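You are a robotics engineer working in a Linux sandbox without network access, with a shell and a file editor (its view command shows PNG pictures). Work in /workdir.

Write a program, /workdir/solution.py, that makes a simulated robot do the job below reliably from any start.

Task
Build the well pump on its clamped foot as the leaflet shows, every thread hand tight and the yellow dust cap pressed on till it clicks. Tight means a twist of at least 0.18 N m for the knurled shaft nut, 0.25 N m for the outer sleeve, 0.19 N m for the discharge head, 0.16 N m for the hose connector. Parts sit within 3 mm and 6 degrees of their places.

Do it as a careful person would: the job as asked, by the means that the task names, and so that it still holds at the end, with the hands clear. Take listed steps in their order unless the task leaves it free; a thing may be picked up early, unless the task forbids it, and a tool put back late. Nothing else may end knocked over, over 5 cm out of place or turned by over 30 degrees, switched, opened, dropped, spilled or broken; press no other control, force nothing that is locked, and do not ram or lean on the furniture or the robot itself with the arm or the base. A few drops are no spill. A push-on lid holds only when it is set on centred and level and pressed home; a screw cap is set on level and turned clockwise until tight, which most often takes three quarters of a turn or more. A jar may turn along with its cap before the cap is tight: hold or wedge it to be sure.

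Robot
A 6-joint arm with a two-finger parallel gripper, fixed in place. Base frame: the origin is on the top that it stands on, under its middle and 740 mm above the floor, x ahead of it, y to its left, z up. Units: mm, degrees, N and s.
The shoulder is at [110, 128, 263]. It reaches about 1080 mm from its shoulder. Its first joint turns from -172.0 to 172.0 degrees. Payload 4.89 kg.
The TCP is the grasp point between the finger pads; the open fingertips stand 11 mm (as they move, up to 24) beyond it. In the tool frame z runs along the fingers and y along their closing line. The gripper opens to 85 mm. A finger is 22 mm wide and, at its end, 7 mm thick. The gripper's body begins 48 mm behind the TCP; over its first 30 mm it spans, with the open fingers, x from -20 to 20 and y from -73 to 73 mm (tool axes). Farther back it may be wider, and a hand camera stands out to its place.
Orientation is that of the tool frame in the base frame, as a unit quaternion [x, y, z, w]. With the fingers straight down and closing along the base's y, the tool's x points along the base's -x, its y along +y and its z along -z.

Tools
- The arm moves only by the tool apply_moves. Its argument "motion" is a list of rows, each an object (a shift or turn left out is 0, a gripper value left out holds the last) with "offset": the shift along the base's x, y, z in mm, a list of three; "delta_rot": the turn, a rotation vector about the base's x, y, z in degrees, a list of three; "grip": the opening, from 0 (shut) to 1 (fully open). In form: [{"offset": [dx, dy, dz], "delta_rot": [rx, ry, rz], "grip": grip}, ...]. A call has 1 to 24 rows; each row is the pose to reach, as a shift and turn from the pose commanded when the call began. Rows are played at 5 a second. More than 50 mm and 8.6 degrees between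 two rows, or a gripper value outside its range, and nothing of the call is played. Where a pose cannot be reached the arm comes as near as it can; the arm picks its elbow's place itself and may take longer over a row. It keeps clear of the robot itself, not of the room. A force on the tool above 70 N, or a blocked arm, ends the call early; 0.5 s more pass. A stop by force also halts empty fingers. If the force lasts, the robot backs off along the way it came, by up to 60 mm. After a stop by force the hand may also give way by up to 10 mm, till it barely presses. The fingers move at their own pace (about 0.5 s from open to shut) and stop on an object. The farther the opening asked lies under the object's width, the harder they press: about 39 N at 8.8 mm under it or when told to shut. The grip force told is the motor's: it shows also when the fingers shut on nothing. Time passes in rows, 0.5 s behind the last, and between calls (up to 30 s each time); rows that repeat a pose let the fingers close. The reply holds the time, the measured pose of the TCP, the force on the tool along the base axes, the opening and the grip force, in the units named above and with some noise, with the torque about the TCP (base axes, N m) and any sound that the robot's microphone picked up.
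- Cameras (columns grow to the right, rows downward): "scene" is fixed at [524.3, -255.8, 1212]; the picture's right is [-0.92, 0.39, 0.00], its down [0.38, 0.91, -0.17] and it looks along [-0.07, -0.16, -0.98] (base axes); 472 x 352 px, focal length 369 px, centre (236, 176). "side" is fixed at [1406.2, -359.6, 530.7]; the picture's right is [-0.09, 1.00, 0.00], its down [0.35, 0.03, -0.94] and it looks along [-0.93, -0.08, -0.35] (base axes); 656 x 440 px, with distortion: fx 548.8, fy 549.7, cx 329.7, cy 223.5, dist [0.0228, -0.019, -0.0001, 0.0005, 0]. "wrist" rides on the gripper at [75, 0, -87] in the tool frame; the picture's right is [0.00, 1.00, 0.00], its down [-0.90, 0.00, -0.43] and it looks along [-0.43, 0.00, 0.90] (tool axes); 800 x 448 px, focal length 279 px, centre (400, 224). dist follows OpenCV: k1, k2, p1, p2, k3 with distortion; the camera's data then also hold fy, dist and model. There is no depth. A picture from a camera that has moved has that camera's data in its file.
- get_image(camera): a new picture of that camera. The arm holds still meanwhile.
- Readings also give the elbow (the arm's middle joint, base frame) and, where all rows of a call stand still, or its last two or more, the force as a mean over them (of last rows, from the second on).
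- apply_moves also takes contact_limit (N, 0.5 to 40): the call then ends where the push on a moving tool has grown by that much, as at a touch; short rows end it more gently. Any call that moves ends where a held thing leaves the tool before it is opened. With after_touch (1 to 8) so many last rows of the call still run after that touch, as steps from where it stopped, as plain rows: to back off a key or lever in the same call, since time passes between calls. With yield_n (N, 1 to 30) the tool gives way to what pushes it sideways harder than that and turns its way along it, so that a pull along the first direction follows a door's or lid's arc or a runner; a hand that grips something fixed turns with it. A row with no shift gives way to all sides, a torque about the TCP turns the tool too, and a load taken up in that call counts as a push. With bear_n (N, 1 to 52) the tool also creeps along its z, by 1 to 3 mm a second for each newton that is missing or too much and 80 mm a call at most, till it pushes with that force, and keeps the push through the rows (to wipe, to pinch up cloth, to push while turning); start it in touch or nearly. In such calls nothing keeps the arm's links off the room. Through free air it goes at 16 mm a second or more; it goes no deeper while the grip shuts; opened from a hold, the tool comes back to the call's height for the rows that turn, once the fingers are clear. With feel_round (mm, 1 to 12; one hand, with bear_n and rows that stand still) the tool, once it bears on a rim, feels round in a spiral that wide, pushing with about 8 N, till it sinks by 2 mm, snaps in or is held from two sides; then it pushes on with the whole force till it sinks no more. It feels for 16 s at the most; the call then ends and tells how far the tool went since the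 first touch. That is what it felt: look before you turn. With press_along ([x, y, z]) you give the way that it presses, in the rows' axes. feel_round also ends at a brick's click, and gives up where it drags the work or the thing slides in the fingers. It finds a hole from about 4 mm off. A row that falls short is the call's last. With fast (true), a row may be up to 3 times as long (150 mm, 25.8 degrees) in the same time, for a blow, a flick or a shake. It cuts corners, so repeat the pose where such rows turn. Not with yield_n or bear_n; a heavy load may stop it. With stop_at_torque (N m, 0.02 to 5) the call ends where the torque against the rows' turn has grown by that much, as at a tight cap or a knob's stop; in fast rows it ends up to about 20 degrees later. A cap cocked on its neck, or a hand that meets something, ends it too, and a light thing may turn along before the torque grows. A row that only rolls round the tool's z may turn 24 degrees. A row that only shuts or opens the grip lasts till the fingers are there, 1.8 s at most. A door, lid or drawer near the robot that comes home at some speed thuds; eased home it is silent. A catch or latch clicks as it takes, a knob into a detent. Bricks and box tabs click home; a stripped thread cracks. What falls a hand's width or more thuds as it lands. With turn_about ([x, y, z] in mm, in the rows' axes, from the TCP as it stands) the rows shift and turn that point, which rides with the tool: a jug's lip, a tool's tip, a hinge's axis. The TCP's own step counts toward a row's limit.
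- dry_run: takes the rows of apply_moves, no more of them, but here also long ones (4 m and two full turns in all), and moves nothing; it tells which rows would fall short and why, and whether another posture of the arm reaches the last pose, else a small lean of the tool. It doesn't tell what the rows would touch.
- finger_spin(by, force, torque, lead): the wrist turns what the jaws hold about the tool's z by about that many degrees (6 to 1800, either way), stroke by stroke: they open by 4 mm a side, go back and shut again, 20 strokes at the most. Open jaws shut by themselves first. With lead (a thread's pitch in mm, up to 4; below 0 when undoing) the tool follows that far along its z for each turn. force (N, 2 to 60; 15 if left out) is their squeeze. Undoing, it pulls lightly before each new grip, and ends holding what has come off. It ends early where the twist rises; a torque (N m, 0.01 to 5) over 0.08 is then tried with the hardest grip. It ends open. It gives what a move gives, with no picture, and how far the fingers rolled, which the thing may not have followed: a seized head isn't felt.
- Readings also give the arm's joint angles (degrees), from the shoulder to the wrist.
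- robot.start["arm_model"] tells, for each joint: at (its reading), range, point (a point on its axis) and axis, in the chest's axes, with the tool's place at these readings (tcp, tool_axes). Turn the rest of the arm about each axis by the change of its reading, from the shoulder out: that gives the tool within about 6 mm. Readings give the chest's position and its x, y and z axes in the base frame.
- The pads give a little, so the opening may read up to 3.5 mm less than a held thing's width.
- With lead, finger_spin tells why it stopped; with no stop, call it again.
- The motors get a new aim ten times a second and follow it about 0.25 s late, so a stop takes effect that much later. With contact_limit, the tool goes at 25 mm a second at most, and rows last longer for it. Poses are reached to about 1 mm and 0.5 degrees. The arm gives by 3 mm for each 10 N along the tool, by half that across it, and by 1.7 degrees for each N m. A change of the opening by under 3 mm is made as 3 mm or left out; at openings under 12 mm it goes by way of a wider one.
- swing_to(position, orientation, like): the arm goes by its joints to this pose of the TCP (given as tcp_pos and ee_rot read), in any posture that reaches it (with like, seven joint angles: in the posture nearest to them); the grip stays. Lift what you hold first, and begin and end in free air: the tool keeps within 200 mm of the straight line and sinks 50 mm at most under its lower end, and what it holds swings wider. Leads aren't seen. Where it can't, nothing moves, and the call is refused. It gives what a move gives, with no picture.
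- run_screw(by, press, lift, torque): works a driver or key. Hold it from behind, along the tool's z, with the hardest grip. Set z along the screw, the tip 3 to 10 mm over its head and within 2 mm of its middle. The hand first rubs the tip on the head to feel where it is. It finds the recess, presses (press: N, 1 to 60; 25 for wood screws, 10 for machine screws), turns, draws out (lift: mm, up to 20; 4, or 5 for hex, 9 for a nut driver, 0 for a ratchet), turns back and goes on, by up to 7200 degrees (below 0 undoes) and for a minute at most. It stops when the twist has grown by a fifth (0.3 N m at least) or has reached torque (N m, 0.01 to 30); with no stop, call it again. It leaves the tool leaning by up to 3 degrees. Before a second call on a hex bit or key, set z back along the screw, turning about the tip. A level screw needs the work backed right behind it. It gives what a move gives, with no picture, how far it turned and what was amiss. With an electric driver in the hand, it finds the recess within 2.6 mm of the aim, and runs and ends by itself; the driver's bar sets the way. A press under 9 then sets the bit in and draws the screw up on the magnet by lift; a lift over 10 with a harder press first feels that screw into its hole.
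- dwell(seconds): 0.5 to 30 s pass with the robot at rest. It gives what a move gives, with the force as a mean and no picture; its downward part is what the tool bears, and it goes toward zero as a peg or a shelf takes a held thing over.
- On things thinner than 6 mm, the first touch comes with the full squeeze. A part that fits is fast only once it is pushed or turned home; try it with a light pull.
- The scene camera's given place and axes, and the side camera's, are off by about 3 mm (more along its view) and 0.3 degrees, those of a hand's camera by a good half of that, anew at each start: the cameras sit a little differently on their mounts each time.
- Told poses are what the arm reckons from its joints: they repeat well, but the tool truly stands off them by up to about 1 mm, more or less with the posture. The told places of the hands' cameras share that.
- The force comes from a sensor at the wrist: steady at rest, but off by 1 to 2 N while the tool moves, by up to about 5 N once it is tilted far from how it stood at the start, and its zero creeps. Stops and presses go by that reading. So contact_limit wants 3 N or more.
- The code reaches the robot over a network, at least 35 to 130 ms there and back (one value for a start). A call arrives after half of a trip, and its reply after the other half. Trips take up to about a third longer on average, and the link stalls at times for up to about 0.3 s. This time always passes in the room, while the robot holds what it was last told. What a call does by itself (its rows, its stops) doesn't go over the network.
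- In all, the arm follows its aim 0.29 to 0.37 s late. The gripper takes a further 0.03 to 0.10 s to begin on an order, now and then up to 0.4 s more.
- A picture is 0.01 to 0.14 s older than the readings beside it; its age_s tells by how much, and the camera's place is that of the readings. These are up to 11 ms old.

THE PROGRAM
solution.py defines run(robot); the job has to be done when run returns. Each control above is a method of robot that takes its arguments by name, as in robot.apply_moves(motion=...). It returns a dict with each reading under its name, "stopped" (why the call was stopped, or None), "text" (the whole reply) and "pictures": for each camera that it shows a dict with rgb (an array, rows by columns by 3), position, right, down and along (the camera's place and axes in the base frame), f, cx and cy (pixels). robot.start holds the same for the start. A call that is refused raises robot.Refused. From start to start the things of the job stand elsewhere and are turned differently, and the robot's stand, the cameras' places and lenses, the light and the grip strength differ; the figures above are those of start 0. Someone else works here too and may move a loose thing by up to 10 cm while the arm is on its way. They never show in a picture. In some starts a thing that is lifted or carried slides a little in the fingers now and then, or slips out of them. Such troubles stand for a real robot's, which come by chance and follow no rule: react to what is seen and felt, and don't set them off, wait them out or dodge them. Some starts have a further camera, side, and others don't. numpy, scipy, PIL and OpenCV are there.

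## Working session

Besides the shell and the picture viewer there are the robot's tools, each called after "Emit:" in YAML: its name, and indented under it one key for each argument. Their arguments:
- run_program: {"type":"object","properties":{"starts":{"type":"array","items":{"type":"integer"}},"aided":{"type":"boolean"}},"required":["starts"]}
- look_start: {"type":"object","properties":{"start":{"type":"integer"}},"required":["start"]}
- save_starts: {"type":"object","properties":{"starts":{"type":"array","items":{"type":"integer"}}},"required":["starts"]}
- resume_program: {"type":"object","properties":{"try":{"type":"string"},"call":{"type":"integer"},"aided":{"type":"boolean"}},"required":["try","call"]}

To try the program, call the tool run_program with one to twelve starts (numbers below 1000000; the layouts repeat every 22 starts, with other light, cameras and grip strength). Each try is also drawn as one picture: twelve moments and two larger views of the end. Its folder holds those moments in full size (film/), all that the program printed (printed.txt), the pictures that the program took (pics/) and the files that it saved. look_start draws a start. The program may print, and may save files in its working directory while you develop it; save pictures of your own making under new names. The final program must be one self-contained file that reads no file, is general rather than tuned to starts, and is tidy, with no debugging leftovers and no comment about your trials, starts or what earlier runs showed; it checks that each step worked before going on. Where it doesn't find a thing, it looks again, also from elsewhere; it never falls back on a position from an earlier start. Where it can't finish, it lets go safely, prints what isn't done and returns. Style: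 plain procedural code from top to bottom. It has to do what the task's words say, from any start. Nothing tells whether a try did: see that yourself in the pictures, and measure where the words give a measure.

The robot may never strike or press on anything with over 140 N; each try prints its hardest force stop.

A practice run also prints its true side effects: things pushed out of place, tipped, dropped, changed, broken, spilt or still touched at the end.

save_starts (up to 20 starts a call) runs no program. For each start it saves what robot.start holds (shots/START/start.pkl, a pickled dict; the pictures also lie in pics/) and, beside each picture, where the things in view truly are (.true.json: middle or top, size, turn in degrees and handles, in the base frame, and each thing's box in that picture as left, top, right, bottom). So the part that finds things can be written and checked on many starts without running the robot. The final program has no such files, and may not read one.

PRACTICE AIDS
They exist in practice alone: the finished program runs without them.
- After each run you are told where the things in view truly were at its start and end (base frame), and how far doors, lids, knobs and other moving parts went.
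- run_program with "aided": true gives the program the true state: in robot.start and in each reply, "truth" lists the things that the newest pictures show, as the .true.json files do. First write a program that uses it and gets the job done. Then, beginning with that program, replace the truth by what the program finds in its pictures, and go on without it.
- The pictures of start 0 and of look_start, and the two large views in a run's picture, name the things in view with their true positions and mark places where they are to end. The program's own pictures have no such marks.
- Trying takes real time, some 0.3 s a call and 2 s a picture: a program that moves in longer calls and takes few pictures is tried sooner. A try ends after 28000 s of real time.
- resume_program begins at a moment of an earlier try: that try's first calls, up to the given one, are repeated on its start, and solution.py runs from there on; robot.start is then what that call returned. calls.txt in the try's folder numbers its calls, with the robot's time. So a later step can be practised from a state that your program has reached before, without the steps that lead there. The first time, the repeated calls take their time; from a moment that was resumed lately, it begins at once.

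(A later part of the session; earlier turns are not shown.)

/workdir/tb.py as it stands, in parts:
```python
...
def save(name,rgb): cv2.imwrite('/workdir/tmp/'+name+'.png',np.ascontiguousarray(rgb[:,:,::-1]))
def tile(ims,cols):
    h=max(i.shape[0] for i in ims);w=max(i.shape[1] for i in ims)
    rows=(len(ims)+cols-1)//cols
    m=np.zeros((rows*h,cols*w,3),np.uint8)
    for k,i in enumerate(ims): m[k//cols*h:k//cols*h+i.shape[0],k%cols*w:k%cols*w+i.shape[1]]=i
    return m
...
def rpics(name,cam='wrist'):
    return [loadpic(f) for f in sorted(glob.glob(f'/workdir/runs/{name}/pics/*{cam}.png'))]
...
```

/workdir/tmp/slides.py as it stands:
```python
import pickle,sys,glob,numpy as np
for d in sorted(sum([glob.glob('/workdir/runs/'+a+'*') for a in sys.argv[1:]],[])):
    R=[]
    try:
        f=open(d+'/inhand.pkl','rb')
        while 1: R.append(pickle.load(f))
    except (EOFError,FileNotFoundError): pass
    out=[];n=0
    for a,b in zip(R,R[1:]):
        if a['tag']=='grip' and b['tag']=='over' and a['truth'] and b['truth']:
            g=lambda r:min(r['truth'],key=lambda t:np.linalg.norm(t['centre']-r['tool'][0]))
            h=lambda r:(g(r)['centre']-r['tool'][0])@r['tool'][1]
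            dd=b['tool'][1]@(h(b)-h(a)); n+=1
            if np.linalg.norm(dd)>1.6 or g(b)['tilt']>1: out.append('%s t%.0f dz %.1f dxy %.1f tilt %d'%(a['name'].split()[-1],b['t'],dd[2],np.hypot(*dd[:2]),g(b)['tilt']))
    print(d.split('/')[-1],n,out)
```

Emit:
run_program:
  starts: [1,4,5,6,7,18]
  aided: true

```text
start 1: the program ran to its end; ended at 1173 s after 627 calls; force stops 0; side effects: none; picture: runs/030_start1/film.png
truly, at the start (base frame, mm): strainer ring middle [633.0, -300.0, 11.0], turned -42.0 degrees; stage impeller middle [383.0, -359.0, 5.0], turned -46.0 degrees; diffuser bowl middle [269.0, -315.0, 10.0], turned 38.0 degrees; stage impeller middle [430.0, -481.0, 5.0], turned 144.0 degrees; diffuser bowl middle [401.0, -174.0, 10.0], turned -79.0 degrees; stage impeller middle [561.0, -414.0, 5.0], turned -65.0 degrees; diffuser bowl middle [685.0, -384.0, 10.0], turned 76.0 degrees; stage impeller middle [517.0, -517.0, 5.0], turned 129.0 degrees; diffuser bowl middle [463.0, -311.0, 10.0], turned 47.0 degrees; bearing spider middle [614.0, -520.0, 6.0], turned -30.0 degrees; shaft bush middle [421.0, -569.0, 9.0], turned 170.0 degrees; valve poppet middle [375.0, -23.0, 17.0], turned 122.0 degrees; knurled shaft nut middle [402.0, -420.0, 5.0], turned 122.0 degrees; outer sleeve middle [213.0, -182.0, 30.0], turned -51.0 degrees; discharge head middle [295.0, -76.0, 18.0], turned -104.0 degrees; hose connector middle [183.0, -377.0, 16.0], turned 51.0 degrees
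truly, at the end (base frame, mm): strainer ring middle [325.0, -254.0, 33.0], turned -71.0 degrees; stage impeller middle [326.0, -255.0, 62.0], turned -45.0 degrees; diffuser bowl middle [326.0, -255.0, 64.0], turned 82.0 degrees; stage impeller middle [326.0, -255.0, 79.0], turned 137.0 degrees; diffuser bowl middle [325.0, -254.0, 81.0], turned -111.0 degrees; stage impeller middle [325.0, -255.0, 96.0], turned -104.0 degrees; diffuser bowl middle [325.0, -254.0, 115.0], turned 42.0 degrees; stage impeller middle [326.0, -255.0, 113.0], turned 135.0 degrees; diffuser bowl middle [326.0, -255.0, 98.0], turned 29.0 degrees; bearing spider middle [326.0, -254.0, 128.0], turned -52.0 degrees; shaft bush middle [326.0, -254.0, 134.0], turned 139.0 degrees; valve poppet middle [375.0, -23.0, 17.0], turned 122.0 degrees; knurled shaft nut middle [325.0, -254.0, 147.0], turned 118.0 degrees; outer sleeve middle [213.0, -182.0, 30.0], turned -51.0 degrees; discharge head middle [295.0, -76.0, 18.0], turned -104.0 degrees; hose connector middle [183.0, -377.0, 16.0], turned 51.0 degrees
t 513.6
rim [ 0.41  2.46 -5.  ] -0.22 0.92
PICK knurled shaft nut [ 402.16 -420.02    0.  ] 290 0 19.88
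  grip [-1.13  0.48  0.  ] 0.45 0.94 25.9 31.6 y 0.39
   true [-0.15 -0.23 20.4 ] tilt 0 yaw 122.0 off axis 
    t 528.8 part [  58.5 -127.7  180.8] F [-0.2, 0.3, -0.2] g 14.4 0.2 the held thing left the tool ['heard: thud']
   true [-44.75   3.46 201.02] tilt 0 yaw 127.0 off axis 
RETRY
LOST knurled shaft nut
no route [ 307.9  -451.27  353.13] [  71.46 -221.04  353.22]
6 hea 1.00/2 nut 0.99/2 pop 0.94/1 sle 0.93/8 cap 0.93/-1 con 1.00/2
rim [-0.29 -1.7  -5.  ] -0.26 0.9
PICK knurled shaft nut [ 403.29 -421.23    0.  ] 300 0 19.87
  grip [-0.93  0.31  0.  ] 0.45 0.93 25.9 31.9 y 0.37
   true [ 0.36 -0.08 20.  ] tilt 1 yaw 127.0 off axis 
   true [ 0.38  0.28 19.5 ] tilt 1 yaw 127.0 off axis [-0.61 -0.13]
   {'contact_limit': 6} t 587.8 part [ -0.   -0.4 149.7] F [-0.4, -0.4, 0.6] g 25.9 31.9 TOUCH 
   spin t 642.1 [325.6, -255.1, 172.2] F [0.2, 0.0, 0.1] g 38.7 0.2  ['fingers rolled: 720.0']
   spin t 695.2 [325.5, -254.2, 170.6] F [-0.3, 0.3, 0.4] g 38.7 0.1  ['fingers rolled: 720.0']
   spin t 756.1 [325.6, -254.4, 167.1] F [-0.1, 0.2, -0.1] g 38.7 0.0 the twist at the wrist rose to the torque asked for ['fingers rolled: 705.0']
  twist [0.21 0.17 0.13 0.21 0.19 0.15 0.19 0.2  0.15 0.16 0.18 0.23 0.19 0.21 0.28 0.14 0.23 0.31 0.22 0.21 0.23 0.23 0.24 0.24 0.24 0.24 0.31 0.24 0.28] 0.28 -0.02 25.9
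   {'contact_limit': 4} t 802.8 [326.0, -254.2, 176.8] F [-0.1, 0.3, 1.3] g 11.5 0.1 TOUCH 
  top 1.1
== DONE 12 t 803.9
band -0.0 0.04
RETRY
    t 810.8 [189.1, -190.9, 187.5] F [0.4, 0.1, 0.4] g 84.8 0.1  ["out of reach, approached as far as the arm can: row 1 (row 1: the arm would meet the robot's body; short by 36.0 mm and 0.0 degrees)"]
5 hea 1.00/2 pop 0.94/1 cap 0.94/-1 sle 0.93/7 con 1.00/1
band -0.0 0.02
RETRY
5 hea 0.98/2 pop 0.94/0 cap 0.93/-1 sle 0.92/6 con 1.00/2
band -0.0 0.02
RETRY
5 hea 0.98/2 pop 0.94/1 cap 0.93/-1 sle 0.93/9 con 1.00/1
band 0.0 0.02
RETRY
5 hea 0.97/2 cap 0.94/-1 pop 0.93/1 sle 0.93/7 con 1.00/2
band 0.0 0.03
RETRY
5 hea 0.98/2 pop 0.94/1 cap 0.93/-1 sle 0.93/8 con 1.00/1
band 0.0 0.03
RETRY
5 hea 0.98/2 pop 0.93/1 cap 0.93/-1 sle 0.92/7 con 1.00/1
band 0.0 0.02
RETRY
5 hea 0.97/2 pop 0.94/1 cap 0.93/-1 sle 0.93/9 con 1.00/1
band -0.0 0.02
RETRY
5 hea 0.98/2 pop 0.94/1 cap 0.94/-1 sle 0.93/6 con 1.00/1
Stopped: the outer sleeve couldn't be fitted. Not done: outer sleeve, discharge head, valve poppet, hose connector, dust cap

start 4: the program ran to its end; ended at 1278 s after 537 calls; force stops 0; side effects: none; picture: runs/030_start4/film.png
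truly, at the start (base frame, mm): strainer ring middle [476.0, -574.0, 11.0], turned 93.0 degrees; stage impeller middle [488.0, -337.0, 5.0], turned -158.0 degrees; diffuser bowl middle [508.0, -757.0, 10.0], turned 52.0 degrees; stage impeller middle [396.0, -462.0, 5.0], turned 105.0 degrees; diffuser bowl middle [204.0, -524.0, 10.0], turned 101.0 degrees; stage impeller middle [407.0, -901.0, 5.0], turned 47.0 degrees; diffuser bowl middle [313.0, -727.0, 10.0], turned -94.0 degrees; stage impeller middle [331.0, -848.0, 5.0], turned -157.0 degrees; diffuser bowl middle [302.0, -547.0, 10.0], turned -43.0 degrees; bearing spider middle [170.0, -737.0, 6.0], turned -71.0 degrees; shaft bush middle [157.0, -836.0, 9.0], turned -58.0 degrees; valve poppet middle [368.0, -290.0, 16.0], turned 140.0 degrees; knurled shaft nut middle [414.0, -383.0, 5.0], turned -66.0 degrees; outer sleeve middle [192.0, -270.0, 29.0], turned -1.0 degrees; discharge head middle [111.0, -366.0, 17.0], turned -55.0 degrees; hose connector middle [357.0, -152.0, 16.0], turned -170.0 degrees
truly, at the end (base frame, mm): strainer ring middle [300.0, -411.0, 33.0], turned 93.0 degrees; stage impeller middle [300.0, -410.0, 79.0], turned 152.0 degrees; diffuser bowl middle [300.0, -410.0, 115.0], turned 112.0 degrees; stage impeller middle [300.0, -410.0, 62.0], turned 90.0 degrees; diffuser bowl middle [300.0, -410.0, 81.0], turned 116.0 degrees; stage impeller middle [300.0, -410.0, 113.0], turned 150.0 degrees; diffuser bowl middle [300.0, -410.0, 98.0], turned -94.0 degrees; stage impeller middle [300.0, -410.0, 96.0], turned -89.0 degrees; diffuser bowl middle [300.0, -410.0, 64.0], turned -43.0 degrees; bearing spider middle [300.0, -410.0, 128.0], turned -56.0 degrees; shaft bush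 middle [300.0, -410.0, 133.0], turned -103.0 degrees; valve poppet middle [300.0, -410.0, 190.0], turned 125.0 degrees; knurled shaft nut middle [300.0, -410.0, 147.0], turned -137.0 degrees; outer sleeve middle [300.0, -410.0, 106.0], turned 119.0 degrees; discharge head middle [300.0, -410.0, 176.0], turned -20.0 degrees; hose connector middle [300.0, -410.0, 207.0], turned 4.0 degrees
0.   -0.6 163.6] F [-0.2, -0.5, -2.2] g 42.8 32.8 TOUCH 
   spin t 954.0 [299.5, -409.6, 201.0] F [-0.2, 0.6, 0.2] g 64.5 0.1  ['fingers rolled: 720.0']
   spin t 992.4 [299.8, -410.1, 199.8] F [0.0, 0.6, -0.4] g 64.5 0.0 the twist at the wrist rose to the torque asked for ['fingers rolled: 340.0']
  twist [0.27 0.36 0.36] 0.33 -0.03 42.8
   {'contact_limit': 4} t 1013.7 [299.7, -409.1, 217.6] F [-0.2, 1.2, 1.2] g 27.9 0.1 TOUCH 
  top 0.2
== DONE 14 t 1014.8
rim [ -0.56   0.88 -16.5 ] 0.37 0.99
PICK valve poppet [ 368.14 -289.32    0.  ] 300 0 19.96
  grip [-1.78  0.34  0.  ] -0.25 0.54 12.0 33.1 y 0.42
   true [-0.15 -0.31 28.7 ] tilt 1 yaw 140.0 off axis 
   true [-0.07 -0.14 29.4 ] tilt 1 yaw 125.0 off axis [ 0.27 -0.9 ]
== DONE 15 t 1040.6
PICK hose connector [ 360.34 -172.45   16.  ] 280.35 0 19.25
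PUT [ 460.13 -194.58    0.  ] 24.84
   {'contact_limit': 5} t 1058.4 part [165.9 194.1  14.9] F [-0.1, 0.3, -0.7] g 20.8 32.7 TOUCH 
PICK hose connector [ 465.72 -214.94   16.  ] 105.37 -45 16.52
PUT [ 460.13 -194.58    0.  ] 25.65
   {'contact_limit': 5} t 1087.8 part [160.7 214.3   1.3] F [-0.2, -1.0, 0.6] g 20.8 32.9 TOUCH 
rim [ -0.6    0.55 -21.5 ] -0.53 0.99
PICK hose connector [ 459.53 -194.03    0.  ] 320 0 19.91
  grip [-1.14  0.4   0.  ] -0.5 1.0 20.8 32.8 y 0.63
   true [-0.06  0.53 24.6 ] tilt 0 yaw 30.0 off axis 
   true [-0.55  0.5  23.9 ] tilt 0 yaw 0.0 off axis [ 0.27 -0.9 ]
   {'contact_limit': 6} t 1116.4 part [  0.6   0.4 191.4] F [-0.1, 1.0, 0.6] g 20.8 32.9 TOUCH 
   spin t 1169.2 [300.4, -409.8, 233.1] F [-0.3, 1.2, -0.1] g 31.9 0.0  ['fingers rolled: 720.0']
   spin t 1204.8 [300.0, -409.6, 231.8] F [0.2, 0.7, -0.4] g 31.9 0.1 the twist at the wrist rose to the torque asked for ['fingers rolled: 340.0']
  flats 9.4 2.36
   truth [300.0, -410.0, 208.0] [186.0, 229.0] 9.0 0
  twist [0.22 0.27 0.26 0.28 0.31 0.29] 0.3 -0.03 31.9
   {'contact_limit': 4} t 1237.9 [300.1, -409.2, 253.2] F [0.0, 1.0, 1.6] g 12.4 0.0 TOUCH 
  top 0.5
== DONE 16 t 1239.1
rim [-1.26 -0.21 -8.5 ] 0.07 0.97
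PICK dust cap [ 311.05 -311.29    0.  ] 290 0 14.72
  grip [-0.29  0.24  0.  ] -0.84 0.94 26.9 31.5 y 0.17
   {'contact_limit': 6} t 1264.3 part [ -0.3  -0.  216.4] F [1.0, 0.9, 0.7] g 26.9 32.8 TOUCH 
   {'contact_limit': 4} t 1270.2 [299.7, -409.2, 257.1] F [0.1, 0.8, 1.5] g 0.0 23.1 TOUCH 
  top 1.9
    t 1274.9 [299.8, -408.8, 255.5] F [-2.0, 8.2, 27.8] g 0.0 22.8  ['heard: snap']
  pressed True 0.3 [-2.   8.2 27.8]
== DONE 17 t 1276.2
The pump is built.

start 5: the program ran to its end; ended at 1238 s after 536 calls; force stops 0; side effects: none; picture: runs/030_start5/film.png
truly, at the start (base frame, mm): strainer ring middle [439.0, -273.0, 11.0], turned -93.0 degrees; stage impeller middle [549.0, -198.0, 5.0], turned 34.0 degrees; diffuser bowl middle [636.0, -135.0, 10.0], turned -58.0 degrees; stage impeller middle [928.0, -89.0, 5.0], turned 168.0 degrees; diffuser bowl middle [759.0, -304.0, 10.0], turned -164.0 degrees; stage impeller middle [629.0, -294.0, 5.0], turned -171.0 degrees; diffuser bowl middle [617.0, 24.0, 10.0], turned 119.0 degrees; stage impeller middle [879.0, 11.0, 5.0], turned -19.0 degrees; diffuser bowl middle [756.0, 26.0, 10.0], turned -19.0 degrees; bearing spider middle [793.0, -150.0, 6.0], turned 108.0 degrees; shaft bush middle [750.0, -229.0, 9.0], turned 52.0 degrees; valve poppet middle [347.0, -110.0, 17.0], turned -1.0 degrees; knurled shaft nut middle [459.0, 32.0, 5.0], turned -71.0 degrees; outer sleeve middle [315.0, -240.0, 30.0], turned 75.0 degrees; discharge head middle [182.0, -248.0, 18.0], turned 162.0 degrees; hose connector middle [582.0, -51.0, 16.0], turned -4.0 degrees
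truly, at the end (base frame, mm): strainer ring middle [460.0, -151.0, 33.0], turned -76.0 degrees; stage impeller middle [460.0, -150.0, 62.0], turned 61.0 degrees; diffuser bowl middle [460.0, -150.0, 64.0], turned -72.0 degrees; stage impeller middle [460.0, -150.0, 113.0], turned -178.0 degrees; diffuser bowl middle [460.0, -150.0, 98.0], turned -178.0 degrees; stage impeller middle [460.0, -150.0, 79.0], turned -177.0 degrees; diffuser bowl middle [460.0, -150.0, 81.0], turned 60.0 degrees; stage impeller middle [460.0, -150.0, 96.0], turned 2.0 degrees; diffuser bowl middle [461.0, -150.0, 115.0], turned -48.0 degrees; bearing spider middle [460.0, -150.0, 128.0], turned 94.0 degrees; shaft bush middle [460.0, -150.0, 134.0], turned 38.0 degrees; valve poppet middle [460.0, -151.0, 190.0], turned 16.0 degrees; knurled shaft nut middle [460.0, -150.0, 147.0], turned -156.0 degrees; outer sleeve middle [460.0, -150.0, 106.0], turned 107.0 degrees; discharge head middle [460.0, -150.0, 176.0], turned -147.0 degrees; hose connector middle [460.0, -150.0, 208.0], turned 33.0 degrees
] tilt 0 yaw -152.0 off axis [-1.07 -0.5 ]
   {'contact_limit': 8} t 891.3 part [  0.7   0.  163.4] F [0.8, -0.5, -2.6] g 42.9 43.4 TOUCH 
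   spin t 946.1 [459.7, -149.4, 200.5] F [-0.2, -0.6, -0.5] g 64.4 0.0  ['fingers rolled: 720.0']
   spin t 983.9 [459.4, -149.7, 199.2] F [0.2, -0.3, 0.0] g 64.4 0.1 the twist at the wrist rose to the torque asked for ['fingers rolled: 340.0']
  twist [0.29 0.35 0.34] 0.33 0.01 42.5
   {'contact_limit': 4} t 1004.4 [459.8, -149.4, 217.2] F [0.5, -0.5, 1.3] g 28.1 0.0 TOUCH 
  top -0.2
== DONE 14 t 1005.5
rim [ -0.04   1.01 -16.5 ] 0.32 0.92
PICK valve poppet [ 347.33 -109.67    0.  ] 310 0 19.92
  grip [-2.03  0.6   0.  ] 0.04 0.53 11.8 44.3 y 0.64
   true [-0.18  0.3  28.9 ] tilt 1 yaw -1.0 off axis 
   true [ 0.01 -0.41 29.3 ] tilt 1 yaw 15.0 off axis [-0.07 -1.5 ]
   {'contact_limit': 12} t 1027.0 part [ -0.1  -0.3 173.3] F [0.5, -0.6, 1.1] g 11.8 43.5 TOUCH 
== DONE 15 t 1029.5
PICK hose connector [584.93 -29.95  16.  ] -94.51 -50 10.22
PUT [661.45   0.76   0.  ] 25.78
   {'contact_limit': 5} t 1050.7 part [202.2 150.2   1. ] F [-0.5, -0.5, 1.0] g 20.7 44.1 TOUCH 
rim [  0.76  -0.24 -21.5 ] -0.46 1.0
PICK hose connector [662.21   0.52   0.  ] 350 0 19.93
  grip [-1.56  0.48  0.  ] -0.56 1.0 20.7 43.6 y 0.55
   true [-0.2  -0.52 23.4 ] tilt 0 yaw 59.0 off axis 
   true [-0.47  0.29 23.8 ] tilt 0 yaw 31.0 off axis [-0.07 -0.5 ]
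   {'contact_limit': 6} t 1077.0 part [  0.    0.  191.3] F [0.3, -0.5, 0.9] g 20.7 43.5 TOUCH 
   spin t 1128.1 [459.4, -149.2, 232.8] F [-0.2, -0.3, 0.3] g 31.4 0.1  ['fingers rolled: 720.0']
   spin t 1163.4 [459.6, -149.5, 231.7] F [-0.3, -0.4, 0.2] g 31.4 0.0 the twist at the wrist rose to the torque asked for ['fingers rolled: 331.0']
  flats -16.72 2.63
   truth [460.0, -150.0, 208.0] [186.0, 229.0] 44.0 0
  twist [0.22 0.22 0.23 0.24 0.26 0.27 0.29 0.29 0.29 0.3 ] 0.29 0.02 31.8
   {'contact_limit': 4} t 1198.9 [460.1, -149.8, 252.9] F [0.0, 0.0, 0.5] g 12.6 0.0 TOUCH 
  top 0.2
== DONE 16 t 1199.9
rim [-4.11  0.1  -8.5 ] 0.15 0.93
PICK dust cap [428.44 -61.11   0.  ] 330 0 13.92
  grip [-1.01  0.6   0.  ] -0.86 0.79 26.6 43.8 y 0.52
   {'contact_limit': 6} t 1224.5 part [  0.4  -0.1 216.1] F [0.2, 0.1, 1.3] g 26.6 44.1 TOUCH 
   {'contact_limit': 4} t 1230.1 [459.8, -149.6, 256.6] F [0.4, -0.1, 1.3] g 0.0 33.5 TOUCH 
  top 1.4
    t 1234.5 [459.7, -149.6, 254.7] F [-6.0, 4.4, 28.2] g 0.0 33.8  ['heard: snap']
  pressed True -0.5 [-6.   4.4 28.2]
== DONE 17 t 1235.8
The pump is built.

start 6: the program ran to its end; ended at 1463 s after 618 calls; force stops 0; side effects: none; picture: runs/030_start6/film.png
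truly, at the start (base frame, mm): strainer ring middle [559.0, -211.0, 11.0], turned 44.0 degrees; stage impeller middle [571.0, -28.0, 5.0], turned -128.0 degrees; diffuser bowl middle [705.0, 43.0, 10.0], turned 92.0 degrees; stage impeller middle [855.0, 42.0, 5.0], turned -126.0 degrees; diffuser bowl middle [794.0, -240.0, 10.0], turned 107.0 degrees; stage impeller middle [918.0, -49.0, 5.0], turned 143.0 degrees; diffuser bowl middle [653.0, -189.0, 10.0], turned 170.0 degrees; stage impeller middle [780.0, -16.0, 5.0], turned -123.0 degrees; diffuser bowl middle [761.0, -98.0, 10.0], turned -160.0 degrees; bearing spider middle [897.0, -127.0, 6.0], turned 112.0 degrees; shaft bush middle [693.0, -43.0, 9.0], turned -7.0 degrees; valve poppet middle [383.0, -339.0, 17.0], turned 74.0 degrees; knurled shaft nut middle [361.0, -171.0, 5.0], turned 102.0 degrees; outer sleeve middle [459.0, -41.0, 30.0], turned 176.0 degrees; discharge head middle [293.0, -53.0, 18.0], turned 91.0 degrees; hose connector middle [474.0, -240.0, 16.0], turned 139.0 degrees
truly, at the end (base frame, mm): strainer ring middle [460.0, -151.0, 33.0], turned 42.0 degrees; stage impeller middle [460.0, -150.0, 62.0], turned -120.0 degrees; diffuser bowl middle [460.0, -150.0, 98.0], turned 61.0 degrees; stage impeller middle [460.0, -150.0, 96.0], turned 177.0 degrees; diffuser bowl middle [460.0, -150.0, 115.0], turned 88.0 degrees; stage impeller middle [460.0, -150.0, 113.0], turned 179.0 degrees; diffuser bowl middle [461.0, -150.0, 64.0], turned -147.0 degrees; stage impeller middle [460.0, -150.0, 79.0], turned -122.0 degrees; diffuser bowl middle [460.0, -150.0, 81.0], turned -177.0 degrees; bearing spider middle [460.0, -151.0, 128.0], turned 140.0 degrees; shaft bush middle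 [460.0, -151.0, 134.0], turned -24.0 degrees; valve poppet middle [460.0, -149.0, 190.0], turned 96.0 degrees; knurled shaft nut middle [460.0, -150.0, 147.0], turned 8.0 degrees; outer sleeve middle [460.0, -150.0, 106.0], turned 126.0 degrees; discharge head middle [460.0, -150.0, 176.0], turned 95.0 degrees; hose connector middle [460.0, -150.0, 208.0], turned 49.0 degrees
0  ['the tool went since the first touch: [0.7, 2.4, -0.7]']
== DONE 15 t 1199.9
PICK hose connector [ 461.02 -257.48   16.  ] 230.92 0 1.12
PUT [666.24  -2.34   0.  ] 26.09
   {'contact_limit': 5} t 1225.0 part [227.9 149.5  15.7] F [-0.1, -1.6, 1.0] g 20.7 34.5 TOUCH 
PICK hose connector [687.33  -3.09  16.  ] -179.26 -45 15.87
PUT [666.24  -2.34   0.  ] 26.87
   {'contact_limit': 5} t 1254.5 part [207.4 149.3   0.9] F [-0.4, -0.1, 0.4] g 20.7 34.7 TOUCH 
rim [  0.39  -1.08 -21.5 ] -0.53 1.0
PICK hose connector [666.63  -3.42   0.  ] 350 0 19.92
  grip [-1.12  0.02  0.  ] -0.57 1.0 20.7 34.2 y 0.27
   true [ 0.91  0.55 24.2 ] tilt 0 yaw 75.0 off axis 
   true [ 0.85  0.74 24.7 ] tilt 0 yaw 44.0 off axis [0.48 0.84]
   {'contact_limit': 6} t 1282.3 part [  0.5   1.  191.3] F [1.6, -0.6, 1.6] g 20.7 34.9 TOUCH 
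   spin t 1333.5 [459.7, -151.0, 233.4] F [0.9, -1.4, -0.1] g 31.9 0.1  ['fingers rolled: 720.0']
   spin t 1368.7 [460.0, -150.8, 232.3] F [1.6, -0.8, -0.5] g 31.9 0.1 the twist at the wrist rose to the torque asked for ['fingers rolled: 331.0']
  flats -7.59 2.3
   truth [460.0, -150.0, 208.0] [186.0, 229.0] 52.0 0
  twist [0.22 0.27 0.28 0.3  0.29] 0.29 0.02 31.9
   {'contact_limit': 4} t 1400.0 [459.3, -152.1, 253.7] F [1.2, -1.0, 0.9] g 12.3 0.1 TOUCH 
  top 1.0
== DONE 16 t 1401.0
rim [ 1.12  1.81 -8.5 ] -0.13 0.88
PICK dust cap [316.79  10.     0.  ] 330 -15 12.49
  grip [ 0.2  -0.07  0.  ] -0.79 0.83 26.8 34.9 y 0.3
PUT [666.24  -2.34   0.  ] 26.87
   {'contact_limit': 5} t 1420.6 part [206.4 150.    0. ] F [2.0, -1.4, 0.8] g 26.8 34.3 TOUCH 
rim [-0.83 -0.79 -8.5 ] 0.12 0.96
PICK dust cap [665.41  -3.13   0.  ] 350 0 19.92
  grip [-0.3  0.1  0. ] -0.86 0.83 26.8 34.7 y 0.36
   {'contact_limit': 6} t 1443.3 part [  0.1   0.8 226.7] F [1.2, 0.0, -0.9] g 26.8 34.8 TOUCH 
   {'bear_n': 8, 'feel_round': 2.5, 'press_along': [0, 0, -1]} t 1449.9 part [  0.8   1.5 216.2] F [1.0, -2.0, 0.5] g 26.8 35.1 it sank and bears again, or is held from two sides ['the tool went since the first touch: [0.5, 1.0, 0.1]']
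   felt round t 1449.9 part [  0.8   1.5 216.2] F [1.0, -2.0, 0.5] g 26.8 35.1 it sank and bears again, or is held from two sides ['the tool went since the first touch: [0.5, 1.0, 0.1]']
   {'contact_limit': 4} t 1455.5 [459.8, -151.3, 257.1] F [0.6, -1.4, 1.7] g 0.0 24.2 TOUCH 
  top 1.9
    t 1459.8 [459.5, -151.8, 255.5] F [-5.3, 3.4, 28.9] g 0.0 24.8  ['heard: snap']
  pressed True 0.3 [-5.3  3.4 28.9]
== DONE 17 t 1461.1
The pump is built.

start 7: the program ran to its end; ended at 1387 s after 617 calls; force stops 0; side effects: none; picture: runs/030_start7/film.png
truly, at the start (base frame, mm): strainer ring middle [391.0, -609.0, 11.0], turned 87.0 degrees; stage impeller middle [382.0, -478.0, 5.0], turned 2.0 degrees; diffuser bowl middle [491.0, -356.0, 10.0], turned -11.0 degrees; stage impeller middle [503.0, -579.0, 5.0], turned 74.0 degrees; diffuser bowl middle [267.0, -502.0, 10.0], turned -140.0 degrees; stage impeller middle [253.0, -899.0, 5.0], turned 177.0 degrees; diffuser bowl middle [176.0, -472.0, 10.0], turned 60.0 degrees; stage impeller middle [228.0, -790.0, 5.0], turned 36.0 degrees; diffuser bowl middle [376.0, -720.0, 10.0], turned 92.0 degrees; bearing spider middle [217.0, -589.0, 6.0], turned -173.0 degrees; shaft bush middle [262.0, -668.0, 9.0], turned -122.0 degrees; valve poppet middle [418.0, -350.0, 16.0], turned 24.0 degrees; knurled shaft nut middle [320.0, -292.0, 5.0], turned 129.0 degrees; outer sleeve middle [189.0, -317.0, 29.0], turned -151.0 degrees; discharge head middle [177.0, -138.0, 17.0], turned 73.0 degrees; hose connector middle [425.0, -56.0, 16.0], turned 160.0 degrees
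truly, at the end (base frame, mm): strainer ring middle [300.0, -411.0, 33.0], turned 87.0 degrees; stage impeller middle [300.0, -410.0, 62.0], turned -28.0 degrees; diffuser bowl middle [301.0, -410.0, 98.0], turned -41.0 degrees; stage impeller middle [300.0, -410.0, 79.0], turned 28.0 degrees; diffuser bowl middle [300.0, -410.0, 64.0], turned -140.0 degrees; stage impeller middle [300.0, -410.0, 113.0], turned 90.0 degrees; diffuser bowl middle [300.0, -410.0, 81.0], turned 75.0 degrees; stage impeller middle [300.0, -410.0, 96.0], turned 91.0 degrees; diffuser bowl middle [300.0, -410.0, 115.0], turned 91.0 degrees; bearing spider middle [300.0, -410.0, 128.0], turned -159.0 degrees; shaft bush middle [300.0, -409.0, 134.0], turned -124.0 degrees; valve poppet middle [300.0, -410.0, 190.0], turned 9.0 degrees; knurled shaft nut middle [300.0, -410.0, 147.0], turned 93.0 degrees; outer sleeve middle [300.0, -410.0, 106.0], turned 114.0 degrees; discharge head middle [300.0, -410.0, 176.0], turned 7.0 degrees; hose connector middle [300.0, -410.0, 208.0], turned -55.0 degrees
.9 31.3 y 0.07
   true [ 1.63 -0.6  23.39] tilt 0 yaw -2.0 off axis 
   true [ 1.33 -0.16 22.8 ] tilt 0 yaw -1.0 off axis [0.04 0.99]
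   {'contact_limit': 8} t 1035.8 part [  0.1  -0.4 163.3] F [-0.2, 0.2, -2.1] g 42.9 29.9 TOUCH 
   spin t 1090.4 [300.4, -409.8, 200.7] F [-0.3, 0.1, -0.2] g 64.5 0.0  ['fingers rolled: 720.0']
   spin t 1128.0 [300.3, -409.7, 199.2] F [-0.5, 0.6, -0.4] g 64.5 0.0 the twist at the wrist rose to the torque asked for ['fingers rolled: 331.0']
  twist [0.28 0.29 0.33] 0.3 0.01 42.9
   {'contact_limit': 4} t 1148.9 [300.1, -410.1, 217.1] F [-0.2, 0.5, 0.6] g 27.5 0.0 TOUCH 
  top -0.3
== DONE 14 t 1150.0
rim [ -0.25  -0.71 -16.5 ] 0.32 0.99
PICK valve poppet [ 418.08 -350.05    0.  ] 300 0 20.0
  grip [-2.18  0.02  0.  ] -0.27 0.54 11.9 30.3 y 0.06
   true [ 0.2   0.05 29.3 ] tilt 1 yaw 24.0 off axis 
   true [ 0.56 -0.13 29.9 ] tilt 1 yaw 9.0 off axis [-0.96 -0.01]
== DONE 15 t 1174.5
PICK hose connector [417.67 -76.87  16.  ] 69.57 -45 18.41
PUT [ 294.95 -660.85    0.  ] 21.61
   {'contact_limit': 5} t 1202.3 part [  -4.8 -251.4   -0.2] F [0.1, 0.4, 1.5] g 20.8 30.9 TOUCH 
rim [ -0.4   -1.02 -21.5 ] -0.35 0.99
PICK hose connector [ 294.54 -661.87    0.  ] 280 0 19.96
  grip [-1.42 -0.14  0.  ] -0.45 1.0 20.8 30.6 y 0.23
   true [-0.24 -0.31 24.5 ] tilt 0 yaw -60.0 off axis 
   true [-0.53 -0.06 23.9 ] tilt 0 yaw -59.0 off axis [ 0.04 -0.01]
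   {'contact_limit': 6} t 1228.5 part [  0.1   0.2 191.9] F [-0.3, 0.4, 0.4] g 20.8 30.7 TOUCH 
   spin t 1278.7 [300.2, -409.8, 232.1] F [-0.2, 0.6, 0.0] g 32.1 0.1  ['fingers rolled: 720.0']
   spin t 1313.3 [300.0, -409.6, 231.5] F [-0.2, 0.2, -0.7] g 32.1 0.0 the twist at the wrist rose to the torque asked for ['fingers rolled: 331.0']
  flats 11.96 2.65
   truth [300.0, -410.0, 208.0] [186.0, 229.0] -48.0 0
  twist [0.21 0.23 0.24 0.25 0.26 0.29 0.29 0.28] 0.29 0.02 32.1
   {'contact_limit': 4} t 1347.7 [299.6, -410.4, 253.2] F [-0.2, 0.1, -0.1] g 12.4 0.0 TOUCH 
  top 0.5
== DONE 16 t 1348.8
rim [ 2.22  1.65 -8.5 ] -0.02 0.76
PICK dust cap [ 497.62 -266.95    0.  ] 310 0 19.91
  grip [-1.14  0.01  0.  ] -0.84 0.82 26.7 30.6 y -0.02
   {'contact_limit': 6} t 1373.2 part [  0.4  -0.1 216.3] F [-0.4, 0.3, 0.2] g 26.7 30.5 TOUCH 
   {'contact_limit': 4} t 1379.2 [300.1, -409.6, 256.8] F [0.1, 0.1, 0.3] g 0.0 21.1 TOUCH 
  top 1.6
    t 1383.8 [300.0, -410.1, 255.1] F [-2.6, 8.6, 26.8] g 0.0 21.2  ['heard: snap']
  pressed True -0.1 [-2.6  8.6 26.8]
== DONE 17 t 1385.1
The pump is built.

start 18: the program ran to its end; ended at 1469 s after 635 calls; force stops 0; side effects: none; picture: runs/030_start18/film.png
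truly, at the start (base frame, mm): strainer ring middle [392.0, -541.0, 11.0], turned 104.0 degrees; stage impeller middle [238.0, -586.0, 5.0], turned 103.0 degrees; diffuser bowl middle [447.0, -425.0, 10.0], turned -72.0 degrees; stage impeller middle [557.0, -493.0, 5.0], turned 11.0 degrees; diffuser bowl middle [498.0, -813.0, 10.0], turned 71.0 degrees; stage impeller middle [376.0, -338.0, 5.0], turned 120.0 degrees; diffuser bowl middle [472.0, -621.0, 10.0], turned 129.0 degrees; stage impeller middle [624.0, -691.0, 5.0], turned -46.0 degrees; diffuser bowl middle [597.0, -566.0, 10.0], turned 80.0 degrees; bearing spider middle [222.0, -478.0, 6.0], turned -6.0 degrees; shaft bush middle [507.0, -694.0, 9.0], turned 34.0 degrees; valve poppet middle [365.0, -404.0, 17.0], turned -29.0 degrees; knurled shaft nut middle [89.0, -292.0, 5.0], turned -120.0 degrees; outer sleeve middle [202.0, -370.0, 30.0], turned -133.0 degrees; discharge head middle [217.0, -229.0, 18.0], turned 15.0 degrees; hose connector middle [524.0, -374.0, 16.0], turned -64.0 degrees
truly, at the end (base frame, mm): strainer ring middle [290.0, -432.0, 33.0], turned 88.0 degrees; stage impeller middle [290.0, -432.0, 79.0], turned 135.0 degrees; diffuser bowl middle [290.0, -432.0, 64.0], turned -86.0 degrees; stage impeller middle [290.0, -432.0, 96.0], turned 15.0 degrees; diffuser bowl middle [290.0, -431.0, 115.0], turned -49.0 degrees; stage impeller middle [290.0, -432.0, 62.0], turned 136.0 degrees; diffuser bowl middle [290.0, -432.0, 81.0], turned 115.0 degrees; stage impeller middle [290.0, -432.0, 113.0], turned 15.0 degrees; diffuser bowl middle [290.0, -432.0, 98.0], turned 65.0 degrees; bearing spider middle [290.0, -431.0, 128.0], turned 23.0 degrees; shaft bush middle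 [290.0, -431.0, 134.0], turned 47.0 degrees; valve poppet middle [290.0, -430.0, 190.0], turned 77.0 degrees; knurled shaft nut middle [290.0, -431.0, 147.0], turned -152.0 degrees; outer sleeve middle [290.0, -431.0, 106.0], turned 44.0 degrees; discharge head middle [290.0, -431.0, 176.0], turned 6.0 degrees; hose connector middle [290.0, -431.0, 208.0], turned 20.0 degrees
6.5 ] 0.3 1.0
PICK valve poppet [ 365.66 -403.1     0.  ] 320 -15 5.55
  grip [-0.87 -0.18  0.  ] 0.0 0.47 11.5 35.4 y -0.28
   true [-3.51 -0.63 30.95] tilt 1 yaw -29.0 off axis 
PUT [ 461.38 -587.64    0.  ] 26.8
   {'contact_limit': 5} t 1176.3 part [ 171.4 -157.2   -0.5] F [-0.7, -0.6, 0.7] g 11.5 36.0 TOUCH 
rim [  0.69  -0.53 -16.5 ] 0.28 0.99
PICK valve poppet [ 462.07 -588.17    0.  ] 290 0 19.91
  grip [-2.47 -0.2   0.  ] -0.15 0.56 11.5 35.5 y 0.07
   true [-1.57 -1.39 28.3 ] tilt 1 yaw -59.0 off axis 
   true [-0.58  0.52 29.  ] tilt 1 yaw 77.0 off axis [-0.14  0.6 ]
   {'contact_limit': 12} t 1206.8 part [  0.3   0.3 173.9] F [0.1, -1.0, 0.9] g 11.5 35.8 TOUCH 
== DONE 15 t 1209.6
PICK hose connector [ 543.63 -364.51   16.  ] 25.08 0 18.05
PUT [ 533.39 -452.67    0.  ] 26.28
   {'contact_limit': 5} t 1229.8 part [258.  -37.   15.7] F [-0.3, -0.5, 0.6] g 20.7 35.9 TOUCH 
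PICK hose connector [ 548.31 -467.4    16.  ] 134.98 -45 15.77
PUT [ 533.39 -452.67    0.  ] 26.7
   {'contact_limit': 5} t 1260.2 part [243.2 -22.3   0.5] F [1.1, 0.9, 0.2] g 20.7 36.1 TOUCH 
rim [ -0.08  -0.23 -21.5 ] -0.24 0.96
PICK hose connector [ 533.31 -452.9     0.  ] 300 0 19.89
  grip [-1.75 -0.14  0.  ] -0.37 1.0 20.7 35.9 y -0.13
   true [-0.44 -0.69 24.3 ] tilt 0 yaw 30.0 off axis 
   true [-0.01 -0.82 24.9 ] tilt 0 yaw 16.0 off axis [-0.14 -0.4 ]
   {'contact_limit': 6} t 1289.5 part [  0.1  -0.1 191.6] F [0.0, -0.3, 1.2] g 20.7 36.1 TOUCH 
   spin t 1342.7 [289.9, -431.2, 232.1] F [0.4, -0.4, 0.0] g 31.9 0.0  ['fingers rolled: 720.0']
   spin t 1379.5 [290.6, -431.6, 232.6] F [0.1, -1.1, 0.1] g 31.9 0.1 the twist at the wrist rose to the torque asked for ['fingers rolled: 331.0']
  flats -27.36 2.43
   truth [290.0, -431.0, 208.0] [186.0, 229.0] 33.0 0
  twist [0.17 0.17 0.18 0.18 0.21 0.23 0.24 0.26 0.28 0.29 0.29 0.29] 0.29 -0.0 31.9
   {'contact_limit': 4} t 1420.0 [290.2, -430.7, 252.9] F [0.3, 0.2, 1.6] g 12.3 0.6 TOUCH 
  top 0.2
== DONE 16 t 1421.2
rim [-3.74  2.42 -8.5 ] -0.15 0.68
PICK dust cap [ 105.09 -496.44    0.  ] 260 0 19.99
  grip [-1.76  0.03  0.  ] -0.1 0.61 26.9 35.4 y -0.26
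   {'contact_limit': 6} t 1444.9 part [ -0.1   0.1 216.2] F [-0.2, -0.9, 1.8] g 26.9 35.4 TOUCH 
    t 1446.3 [290.3, -430.9, 243.5] F [-0.4, -0.8, 0.4] g 40.9 0.0  ['heard: snap']
   {'contact_limit': 4} t 1451.0 [290.3, -431.0, 256.7] F [0.4, -0.7, 1.3] g 0.0 25.8 TOUCH 
  top 1.5
  pressed False 0.5 [-3.  12.5 56.9]
Stopped: the dust cap didn't click. Not done: dust cap
```

```bash
cd /workdir; python3 tmp/slides.py 030; for s in 1 4 5 6 7 18; do echo "-- $s"; ./pr 030_start$s | grep -E "left the|LOST|bad grip|not there|neighbour|heard|thud|RETRY|felt|out of reach|no route|twist|band" | uniq | head -24 | cut -c1-170; done; grep -n "" runs/030_start18/calls.txt | sed -n '606,622p'
```

```text
030_start1 13 ['spider t410 dz -1.7 dxy 0.4 tilt 2', 'nut t530 dz -180.7 dxy 44.4 tilt 0']
030_start18 16 ['bowl t473 dz 0.1 dxy 1.9 tilt 0', 'poppet t1204 dz -0.7 dxy 2.1 tilt 1']
030_start4 16 []
030_start5 16 []
030_start6 16 []
030_start7 17 []
-- 1
no route [ 390.48 -368.08  353.37] [  71.46 -221.04  353.22]
   felt round t 189.4 part [ -0.2  -0.4 131.9] F [-0.3, -0.8, 1.2] g 40.0 32.0 SANK ['went: [-0.6, -0.1, -0.3]']
    t 429.7 part [  97.2 -314.8   44.8] F [-0.6, -0.6, 1.0] g 12.0 0.0 the held thing left the tool 
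RETRY
LOST shaft bush
no route [ 307.82 -451.27  353.33] [  71.46 -221.04  353.22]
    t 528.8 part [  58.5 -127.7  180.8] F [-0.2, 0.3, -0.2] g 14.4 0.2 the held thing left the tool ['heard: thud']
RETRY
LOST knurled shaft nut
no route [ 307.9  -451.27  353.13] [  71.46 -221.04  353.22]
  twist [0.21 0.17 0.13 0.21 0.19 0.15 0.19 0.2  0.15 0.16 0.18 0.23 0.19 0.21 0.28 0.14 0.23 0.31 0.22 0.21 0.23 0.23 0.24 0.24 0.24 0.24 0.31 0.24 0
band -0.0 0.04
RETRY
    t 810.8 [189.1, -190.9, 187.5] F [0.4, 0.1, 0.4] g 84.8 0.1  ["out of reach, approached as far as the arm can: row 1 (row 1: the arm would meet th
band -0.0 0.02
RETRY
band -0.0 0.02
RETRY
band 0.0 0.02
RETRY
band 0.0 0.03
RETRY
band 0.0 0.03
RETRY
-- 4
  twist [0.14 0.28 0.27 0.27 0.28 0.33] 0.29 -0.01 26.0
band 0.21 0.0
  twist [-0.04  0.65] 0.5 -0.01 58.0
  twist [0.27 0.36 0.36] 0.33 -0.03 42.8
  twist [0.22 0.27 0.26 0.28 0.31 0.29] 0.3 -0.03 31.9
    t 1274.9 [299.8, -408.8, 255.5] F [-2.0, 8.2, 27.8] g 0.0 22.8  ['heard: snap']
-- 5
  twist [0.09 0.17 0.3  0.36] 0.27 0.01 25.9
band 0.14 0.0
  twist [-0.02 -0.    0.18  0.62] 0.47 0.0 58.1
  twist [0.29 0.35 0.34] 0.33 0.01 42.5
  twist [0.22 0.22 0.23 0.24 0.26 0.27 0.29 0.29 0.29 0.3 ] 0.29 0.02 31.8
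    t 1234.5 [459.7, -149.6, 254.7] F [-6.0, 4.4, 28.2] g 0.0 33.8  ['heard: snap']
-- 6
   felt round t 120.2 part [  0.6   1.1 129.5] F [1.0, -1.8, 1.3] g 40.1 35.3 SANK ['went: [1.3, 0.5, -5.4]']
   bad grip t 156.4 [658.0, -193.7, 27.0] F [0.7, -0.7, 1.6] g 39.1 0.2  
RETRY
   felt round t 225.1 part [ 0.7  1.5 54.5] F [-0.1, -1.9, 0.3] g 50.7 34.9 SANK ['went: [0.1, 0.9, -70.2]']
   felt round t 253.7 part [  0.1   0.8 131.9] F [0.3, -1.4, 1.2] g 39.5 34.7 SANK ['went: [0.3, 0.3, -6.3]']
   felt round t 305.1 part [ 1.7  1.6 70.8] F [0.1, -2.4, 1.1] g 50.7 34.8 SANK ['went: [1.4, 1.5, 0.0]']
   felt round t 339.1 part [ 0.1  1.2 90.7] F [0.6, -1.2, 0.8] g 39.5 34.6 SANK ['went: [0.0, 0.6, -46.8]']
   felt round t 411.4 part [  1.    1.8 131.8] F [0.9, -2.4, 0.5] g 40.1 35.0 SANK ['went: [0.5, 1.5, -6.3]']
   felt round t 474.6 part [  0.8   0.6 104.3] F [-0.6, -0.1, 10.0] g 50.7 34.8  ['went: [0.5, 0.0, -0.6]']
   felt round t 544.9 part [ -0.3   1.2 129.3] F [5.6, -3.5, 8.4] g 23.9 34.8  ['went: [-0.6, 0.5, -2.4]']
  twist [0.12 0.24 0.21 0.28 0.26 0.28] 0.27 0.01 26.0
band 0.01 0.25
band 0.26 0.0
  twist [0.65] 0.65 0.02 58.0
  twist [0.26 0.2  0.28 0.31 0.36] 0.32 -0.0 42.8
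   felt round t 1196.7 part [  0.9   1.6 172.6] F [0.6, -5.3, 7.7] g 12.0 35.0  ['went: [0.7, 2.4, -0.7]']
  twist [0.22 0.27 0.28 0.3  0.29] 0.29 0.02 31.9
   felt round t 1449.9 part [  0.8   1.5 216.2] F [1.0, -2.0, 0.5] g 26.8 35.1 SANK ['went: [0.5, 1.0, 0.1]']
    t 1459.8 [459.5, -151.8, 255.5] F [-5.3, 3.4, 28.9] g 0.0 24.8  ['heard: snap']
-- 7
   felt round t 350.0 part [ -0.3   0.3 134.9] F [0.0, -0.7, -0.1] g 39.7 30.4 SANK ['went: [0.5, 0.2, -2.5]']
   felt round t 356.8 part [ -0.4   0.6 133. ] F [0.9, -1.8, -0.6] g 39.7 30.5 SANK ['went: [-0.4, 0.6, -0.5]']
   felt round t 362.9 part [ -0.3   0.6 132.1] F [0.5, -0.4, -0.9] g 39.7 31.5 SANK ['went: [-0.5, 0.3, -0.1]']
RETRY
   felt round t 399.0 part [  0.4   0.2 133.5] F [0.9, -0.6, -0.2] g 40.0 30.2 SANK ['went: [0.4, 0.3, -0.2]']
   felt round t 405.7 part [  0.1   0.1 132.3] F [0.4, -1.8, -0.1] g 40.0 30.7 SANK ['went: [-0.3, 0.4, -0.2]']
  twist [0.14 0.2  0.2  0.25 0.3  0.23 0.28] 0.27 0.01 25.9
band 0.0 0.25
band 0.02 -0.0
  twist [-0.07  0.44  0.44  0.42] 0.44 0.01 58.1
    t 976.7 [302.2, -685.6, 59.7] F [1.0, -0.3, -1.2] g 56.4 0.1  ['out of reach, approached as far as the arm can: row 2 (row 2: joint 3 at its end (
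RETRY
  twist [0.28 0.29 0.33] 0.3 0.01 42.9
  twist [0.21 0.23 0.24 0.25 0.26 0.29 0.29 0.28] 0.29 0.02 32.1
    t 1383.8 [300.0, -410.1, 255.1] F [-2.6, 8.6, 26.8] g 0.0 21.2  ['heard: snap']
-- 18
   bad grip t 80.7 [394.5, -544.7, 28.0] F [-0.8, -0.6, 0.6] g 45.9 0.0  
RETRY
   felt round t 341.2 part [  0.1   0.6 131.5] F [4.2, -5.7, -2.2] g 40.0 36.1  ['went: [0.3, 0.4, -1.3]']
   felt round t 428.0 part [  0.2  -0.  126.1] F [-0.9, -0.5, 1.3] g 39.5 36.1 SANK ['went: [-0.2, -0.2, -6.5]']
  twist [0.08 0.24 0.24 0.17 0.15 0.28 0.23 0.32] 0.28 0.01 26.0
band 0.0 0.64
  twist [-0.07  0.21  0.53  0.73] 0.58 0.01 57.7
  twist [0.26 0.36 0.35] 0.32 -0.01 42.8
  twist [0.17 0.17 0.18 0.18 0.21 0.23 0.24 0.26 0.28 0.29 0.29 0.29] 0.29 -0.0 31.9
    t 1446.3 [290.3, -430.9, 243.5] F [-0.4, -0.8, 0.4] g 40.9 0.0  ['heard: snap']
606:606 1433.5 s apply_moves
607:607 1434.7 s apply_moves
608:608 1434.8 s get_image
609:609 1436.4 s apply_moves
610:610 1440.1 s apply_moves
611:611 1441.3 s apply_moves
612:612 1442.5 s apply_moves
613:613 1442.6 s get_image
614:614 1444.9 s apply_moves
615:615 1446.3 s apply_moves
616:616 1447.7 s apply_moves
617:617 1449.1 s apply_moves
618:618 1451.0 s apply_moves
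619:619 1452.0 s apply_moves
620:620 1453.0 s apply_moves
621:621 1454.0 s apply_moves
622:622 1455.0 s apply_moves
```

```bash
cd /workdir && ./pr 030_start6 | grep -E "^seal|^calib|no route"; ./pr 030_start7 | grep -A12 "DONE 12"; ./pr 030_start7 | grep -B6 -A8 "out of reach" | cut -c1-250;  cat > tmp/a.py <<'E'
from tb import *
P=rpics('030_start1'); a=[p for p in P if p['position'][2]<320 and np.hypot(*(p['position'][:2]-[213,-182]))<90][-1]
print(a['position'],a['along'])
P=rpics('030_start7'); b=[p for p in P if 285<p['position'][2]<300 and p['position'][1]<-560]
print([(p['position'],p['along']) for p in b])
save('a',tile([a['rgb'],b[-1]['rgb']],1))
E
python3 tmp/a.py
```

```text
seal 8.72 [ 451.86 -156.42    0.  ] 10.24 0.21
seal 68.72 [ 459.13 -149.96    0.  ] 9.78 0.74
seal 188.72 [ 458.02 -153.56    0.  ] 9.73 0.78
seal 248.72 [ 460.47 -153.66    0.  ] 9.73 0.76
seal 308.72 [ 461.25 -152.1     0.  ] 9.74 0.79
calib [ 459.52 -151.84   -1.16   -1.26   -0.59    0.05   -0.05   -0.06] res [ 0.25  0.04 -0.19 -0.26  0.11  0.07 -0.17  0.15]
== DONE 12 t 733.9
band 0.0 0.25
PICK outer sleeve [ 243.75 -288.7    29.5 ] -150.2 0 18.55
PUT [ 294.95 -660.85    0.  ] 26.57
   L5 t 753.8 part [ -21.4 -191.1   29.3] F [0.1, 0.4, -1.9] g 57.5 30.8 TOUCH 
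band 0.02 -0.0
PICK outer sleeve [ 279.12 -601.45   29.5 ] -73.55 -45 19.89
PUT [ 294.95 -660.85    0.  ] 23.97
   L5 t 777.3 part [  -4.4 -251.4    0.5] F [-0.9, 1.7, -1.2] g 57.5 31.6 TOUCH 
rim [  1.26  -2.16 -62.  ] -0.32 0.69
PICK outer sleeve [ 296.21 -663.01    0.  ] 280 0 19.97
  grip [-2.68 -0.15  0.  ] -0.48 0.9 58.1 31.0 y -0.45
   true [ 0.52 -0.16 53.5 ] tilt 0 yaw 115.0 off axis 
rim [ -2.19   0.58 -17.5 ] -0.09 0.61
PICK discharge head [ 177.16 -139.09    0.  ] 0 -45 -3.49
  grip [ 0.52 -0.47  0.  ] -0.17 0.67 42.9 30.6 y -0.59
   true [-11.47  -0.05  23.05] tilt 0 yaw 73.0 off axis 
PUT [ 294.95 -660.85    0.  ] 26.76
   L5 t 974.3 part [  -5.4 -250.8   -0.3] F [0.9, -0.2, -3.0] g 42.9 30.5 TOUCH 
    t 976.7 [302.2, -685.6, 59.7] F [1.0, -0.3, -1.2] g 56.4 0.1  ['out of reach, approached as far as the arm can: row 2 (row 2: joint 3 at its end (
RETRY
4 hea 1.00/535 pop 0.95/1 cap 0.91/-1 con 1.00/1
rim [  0.04  -0.93 -17.5 ] -0.17 0.69
PICK discharge head [ 295.   -661.23    0.  ] 280 0 19.96
  grip [-1.9  -0.13  0.  ] 0.28 0.88 42.9 31.3 y 0.07
   true [ 1.63 -0.6  23.39] tilt 0 yaw -2.0 off axis 
   true [ 1.33 -0.16 22.8 ] tilt 0 yaw -1.0 off axis [0.04 0.99]
   L8 t 1035.8 part [  0.1  -0.4 163.3] F [-0.2, 0.2, -2.1] g 42.9 29.9 TOUCH 
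[ 212.2 -173.3  293.8] [ 0.0091  0.006  -0.9999]
[(array([ 295.9, -661.8,  293.9]), array([ 0.0041, -0.0091, -1.    ]))]
```

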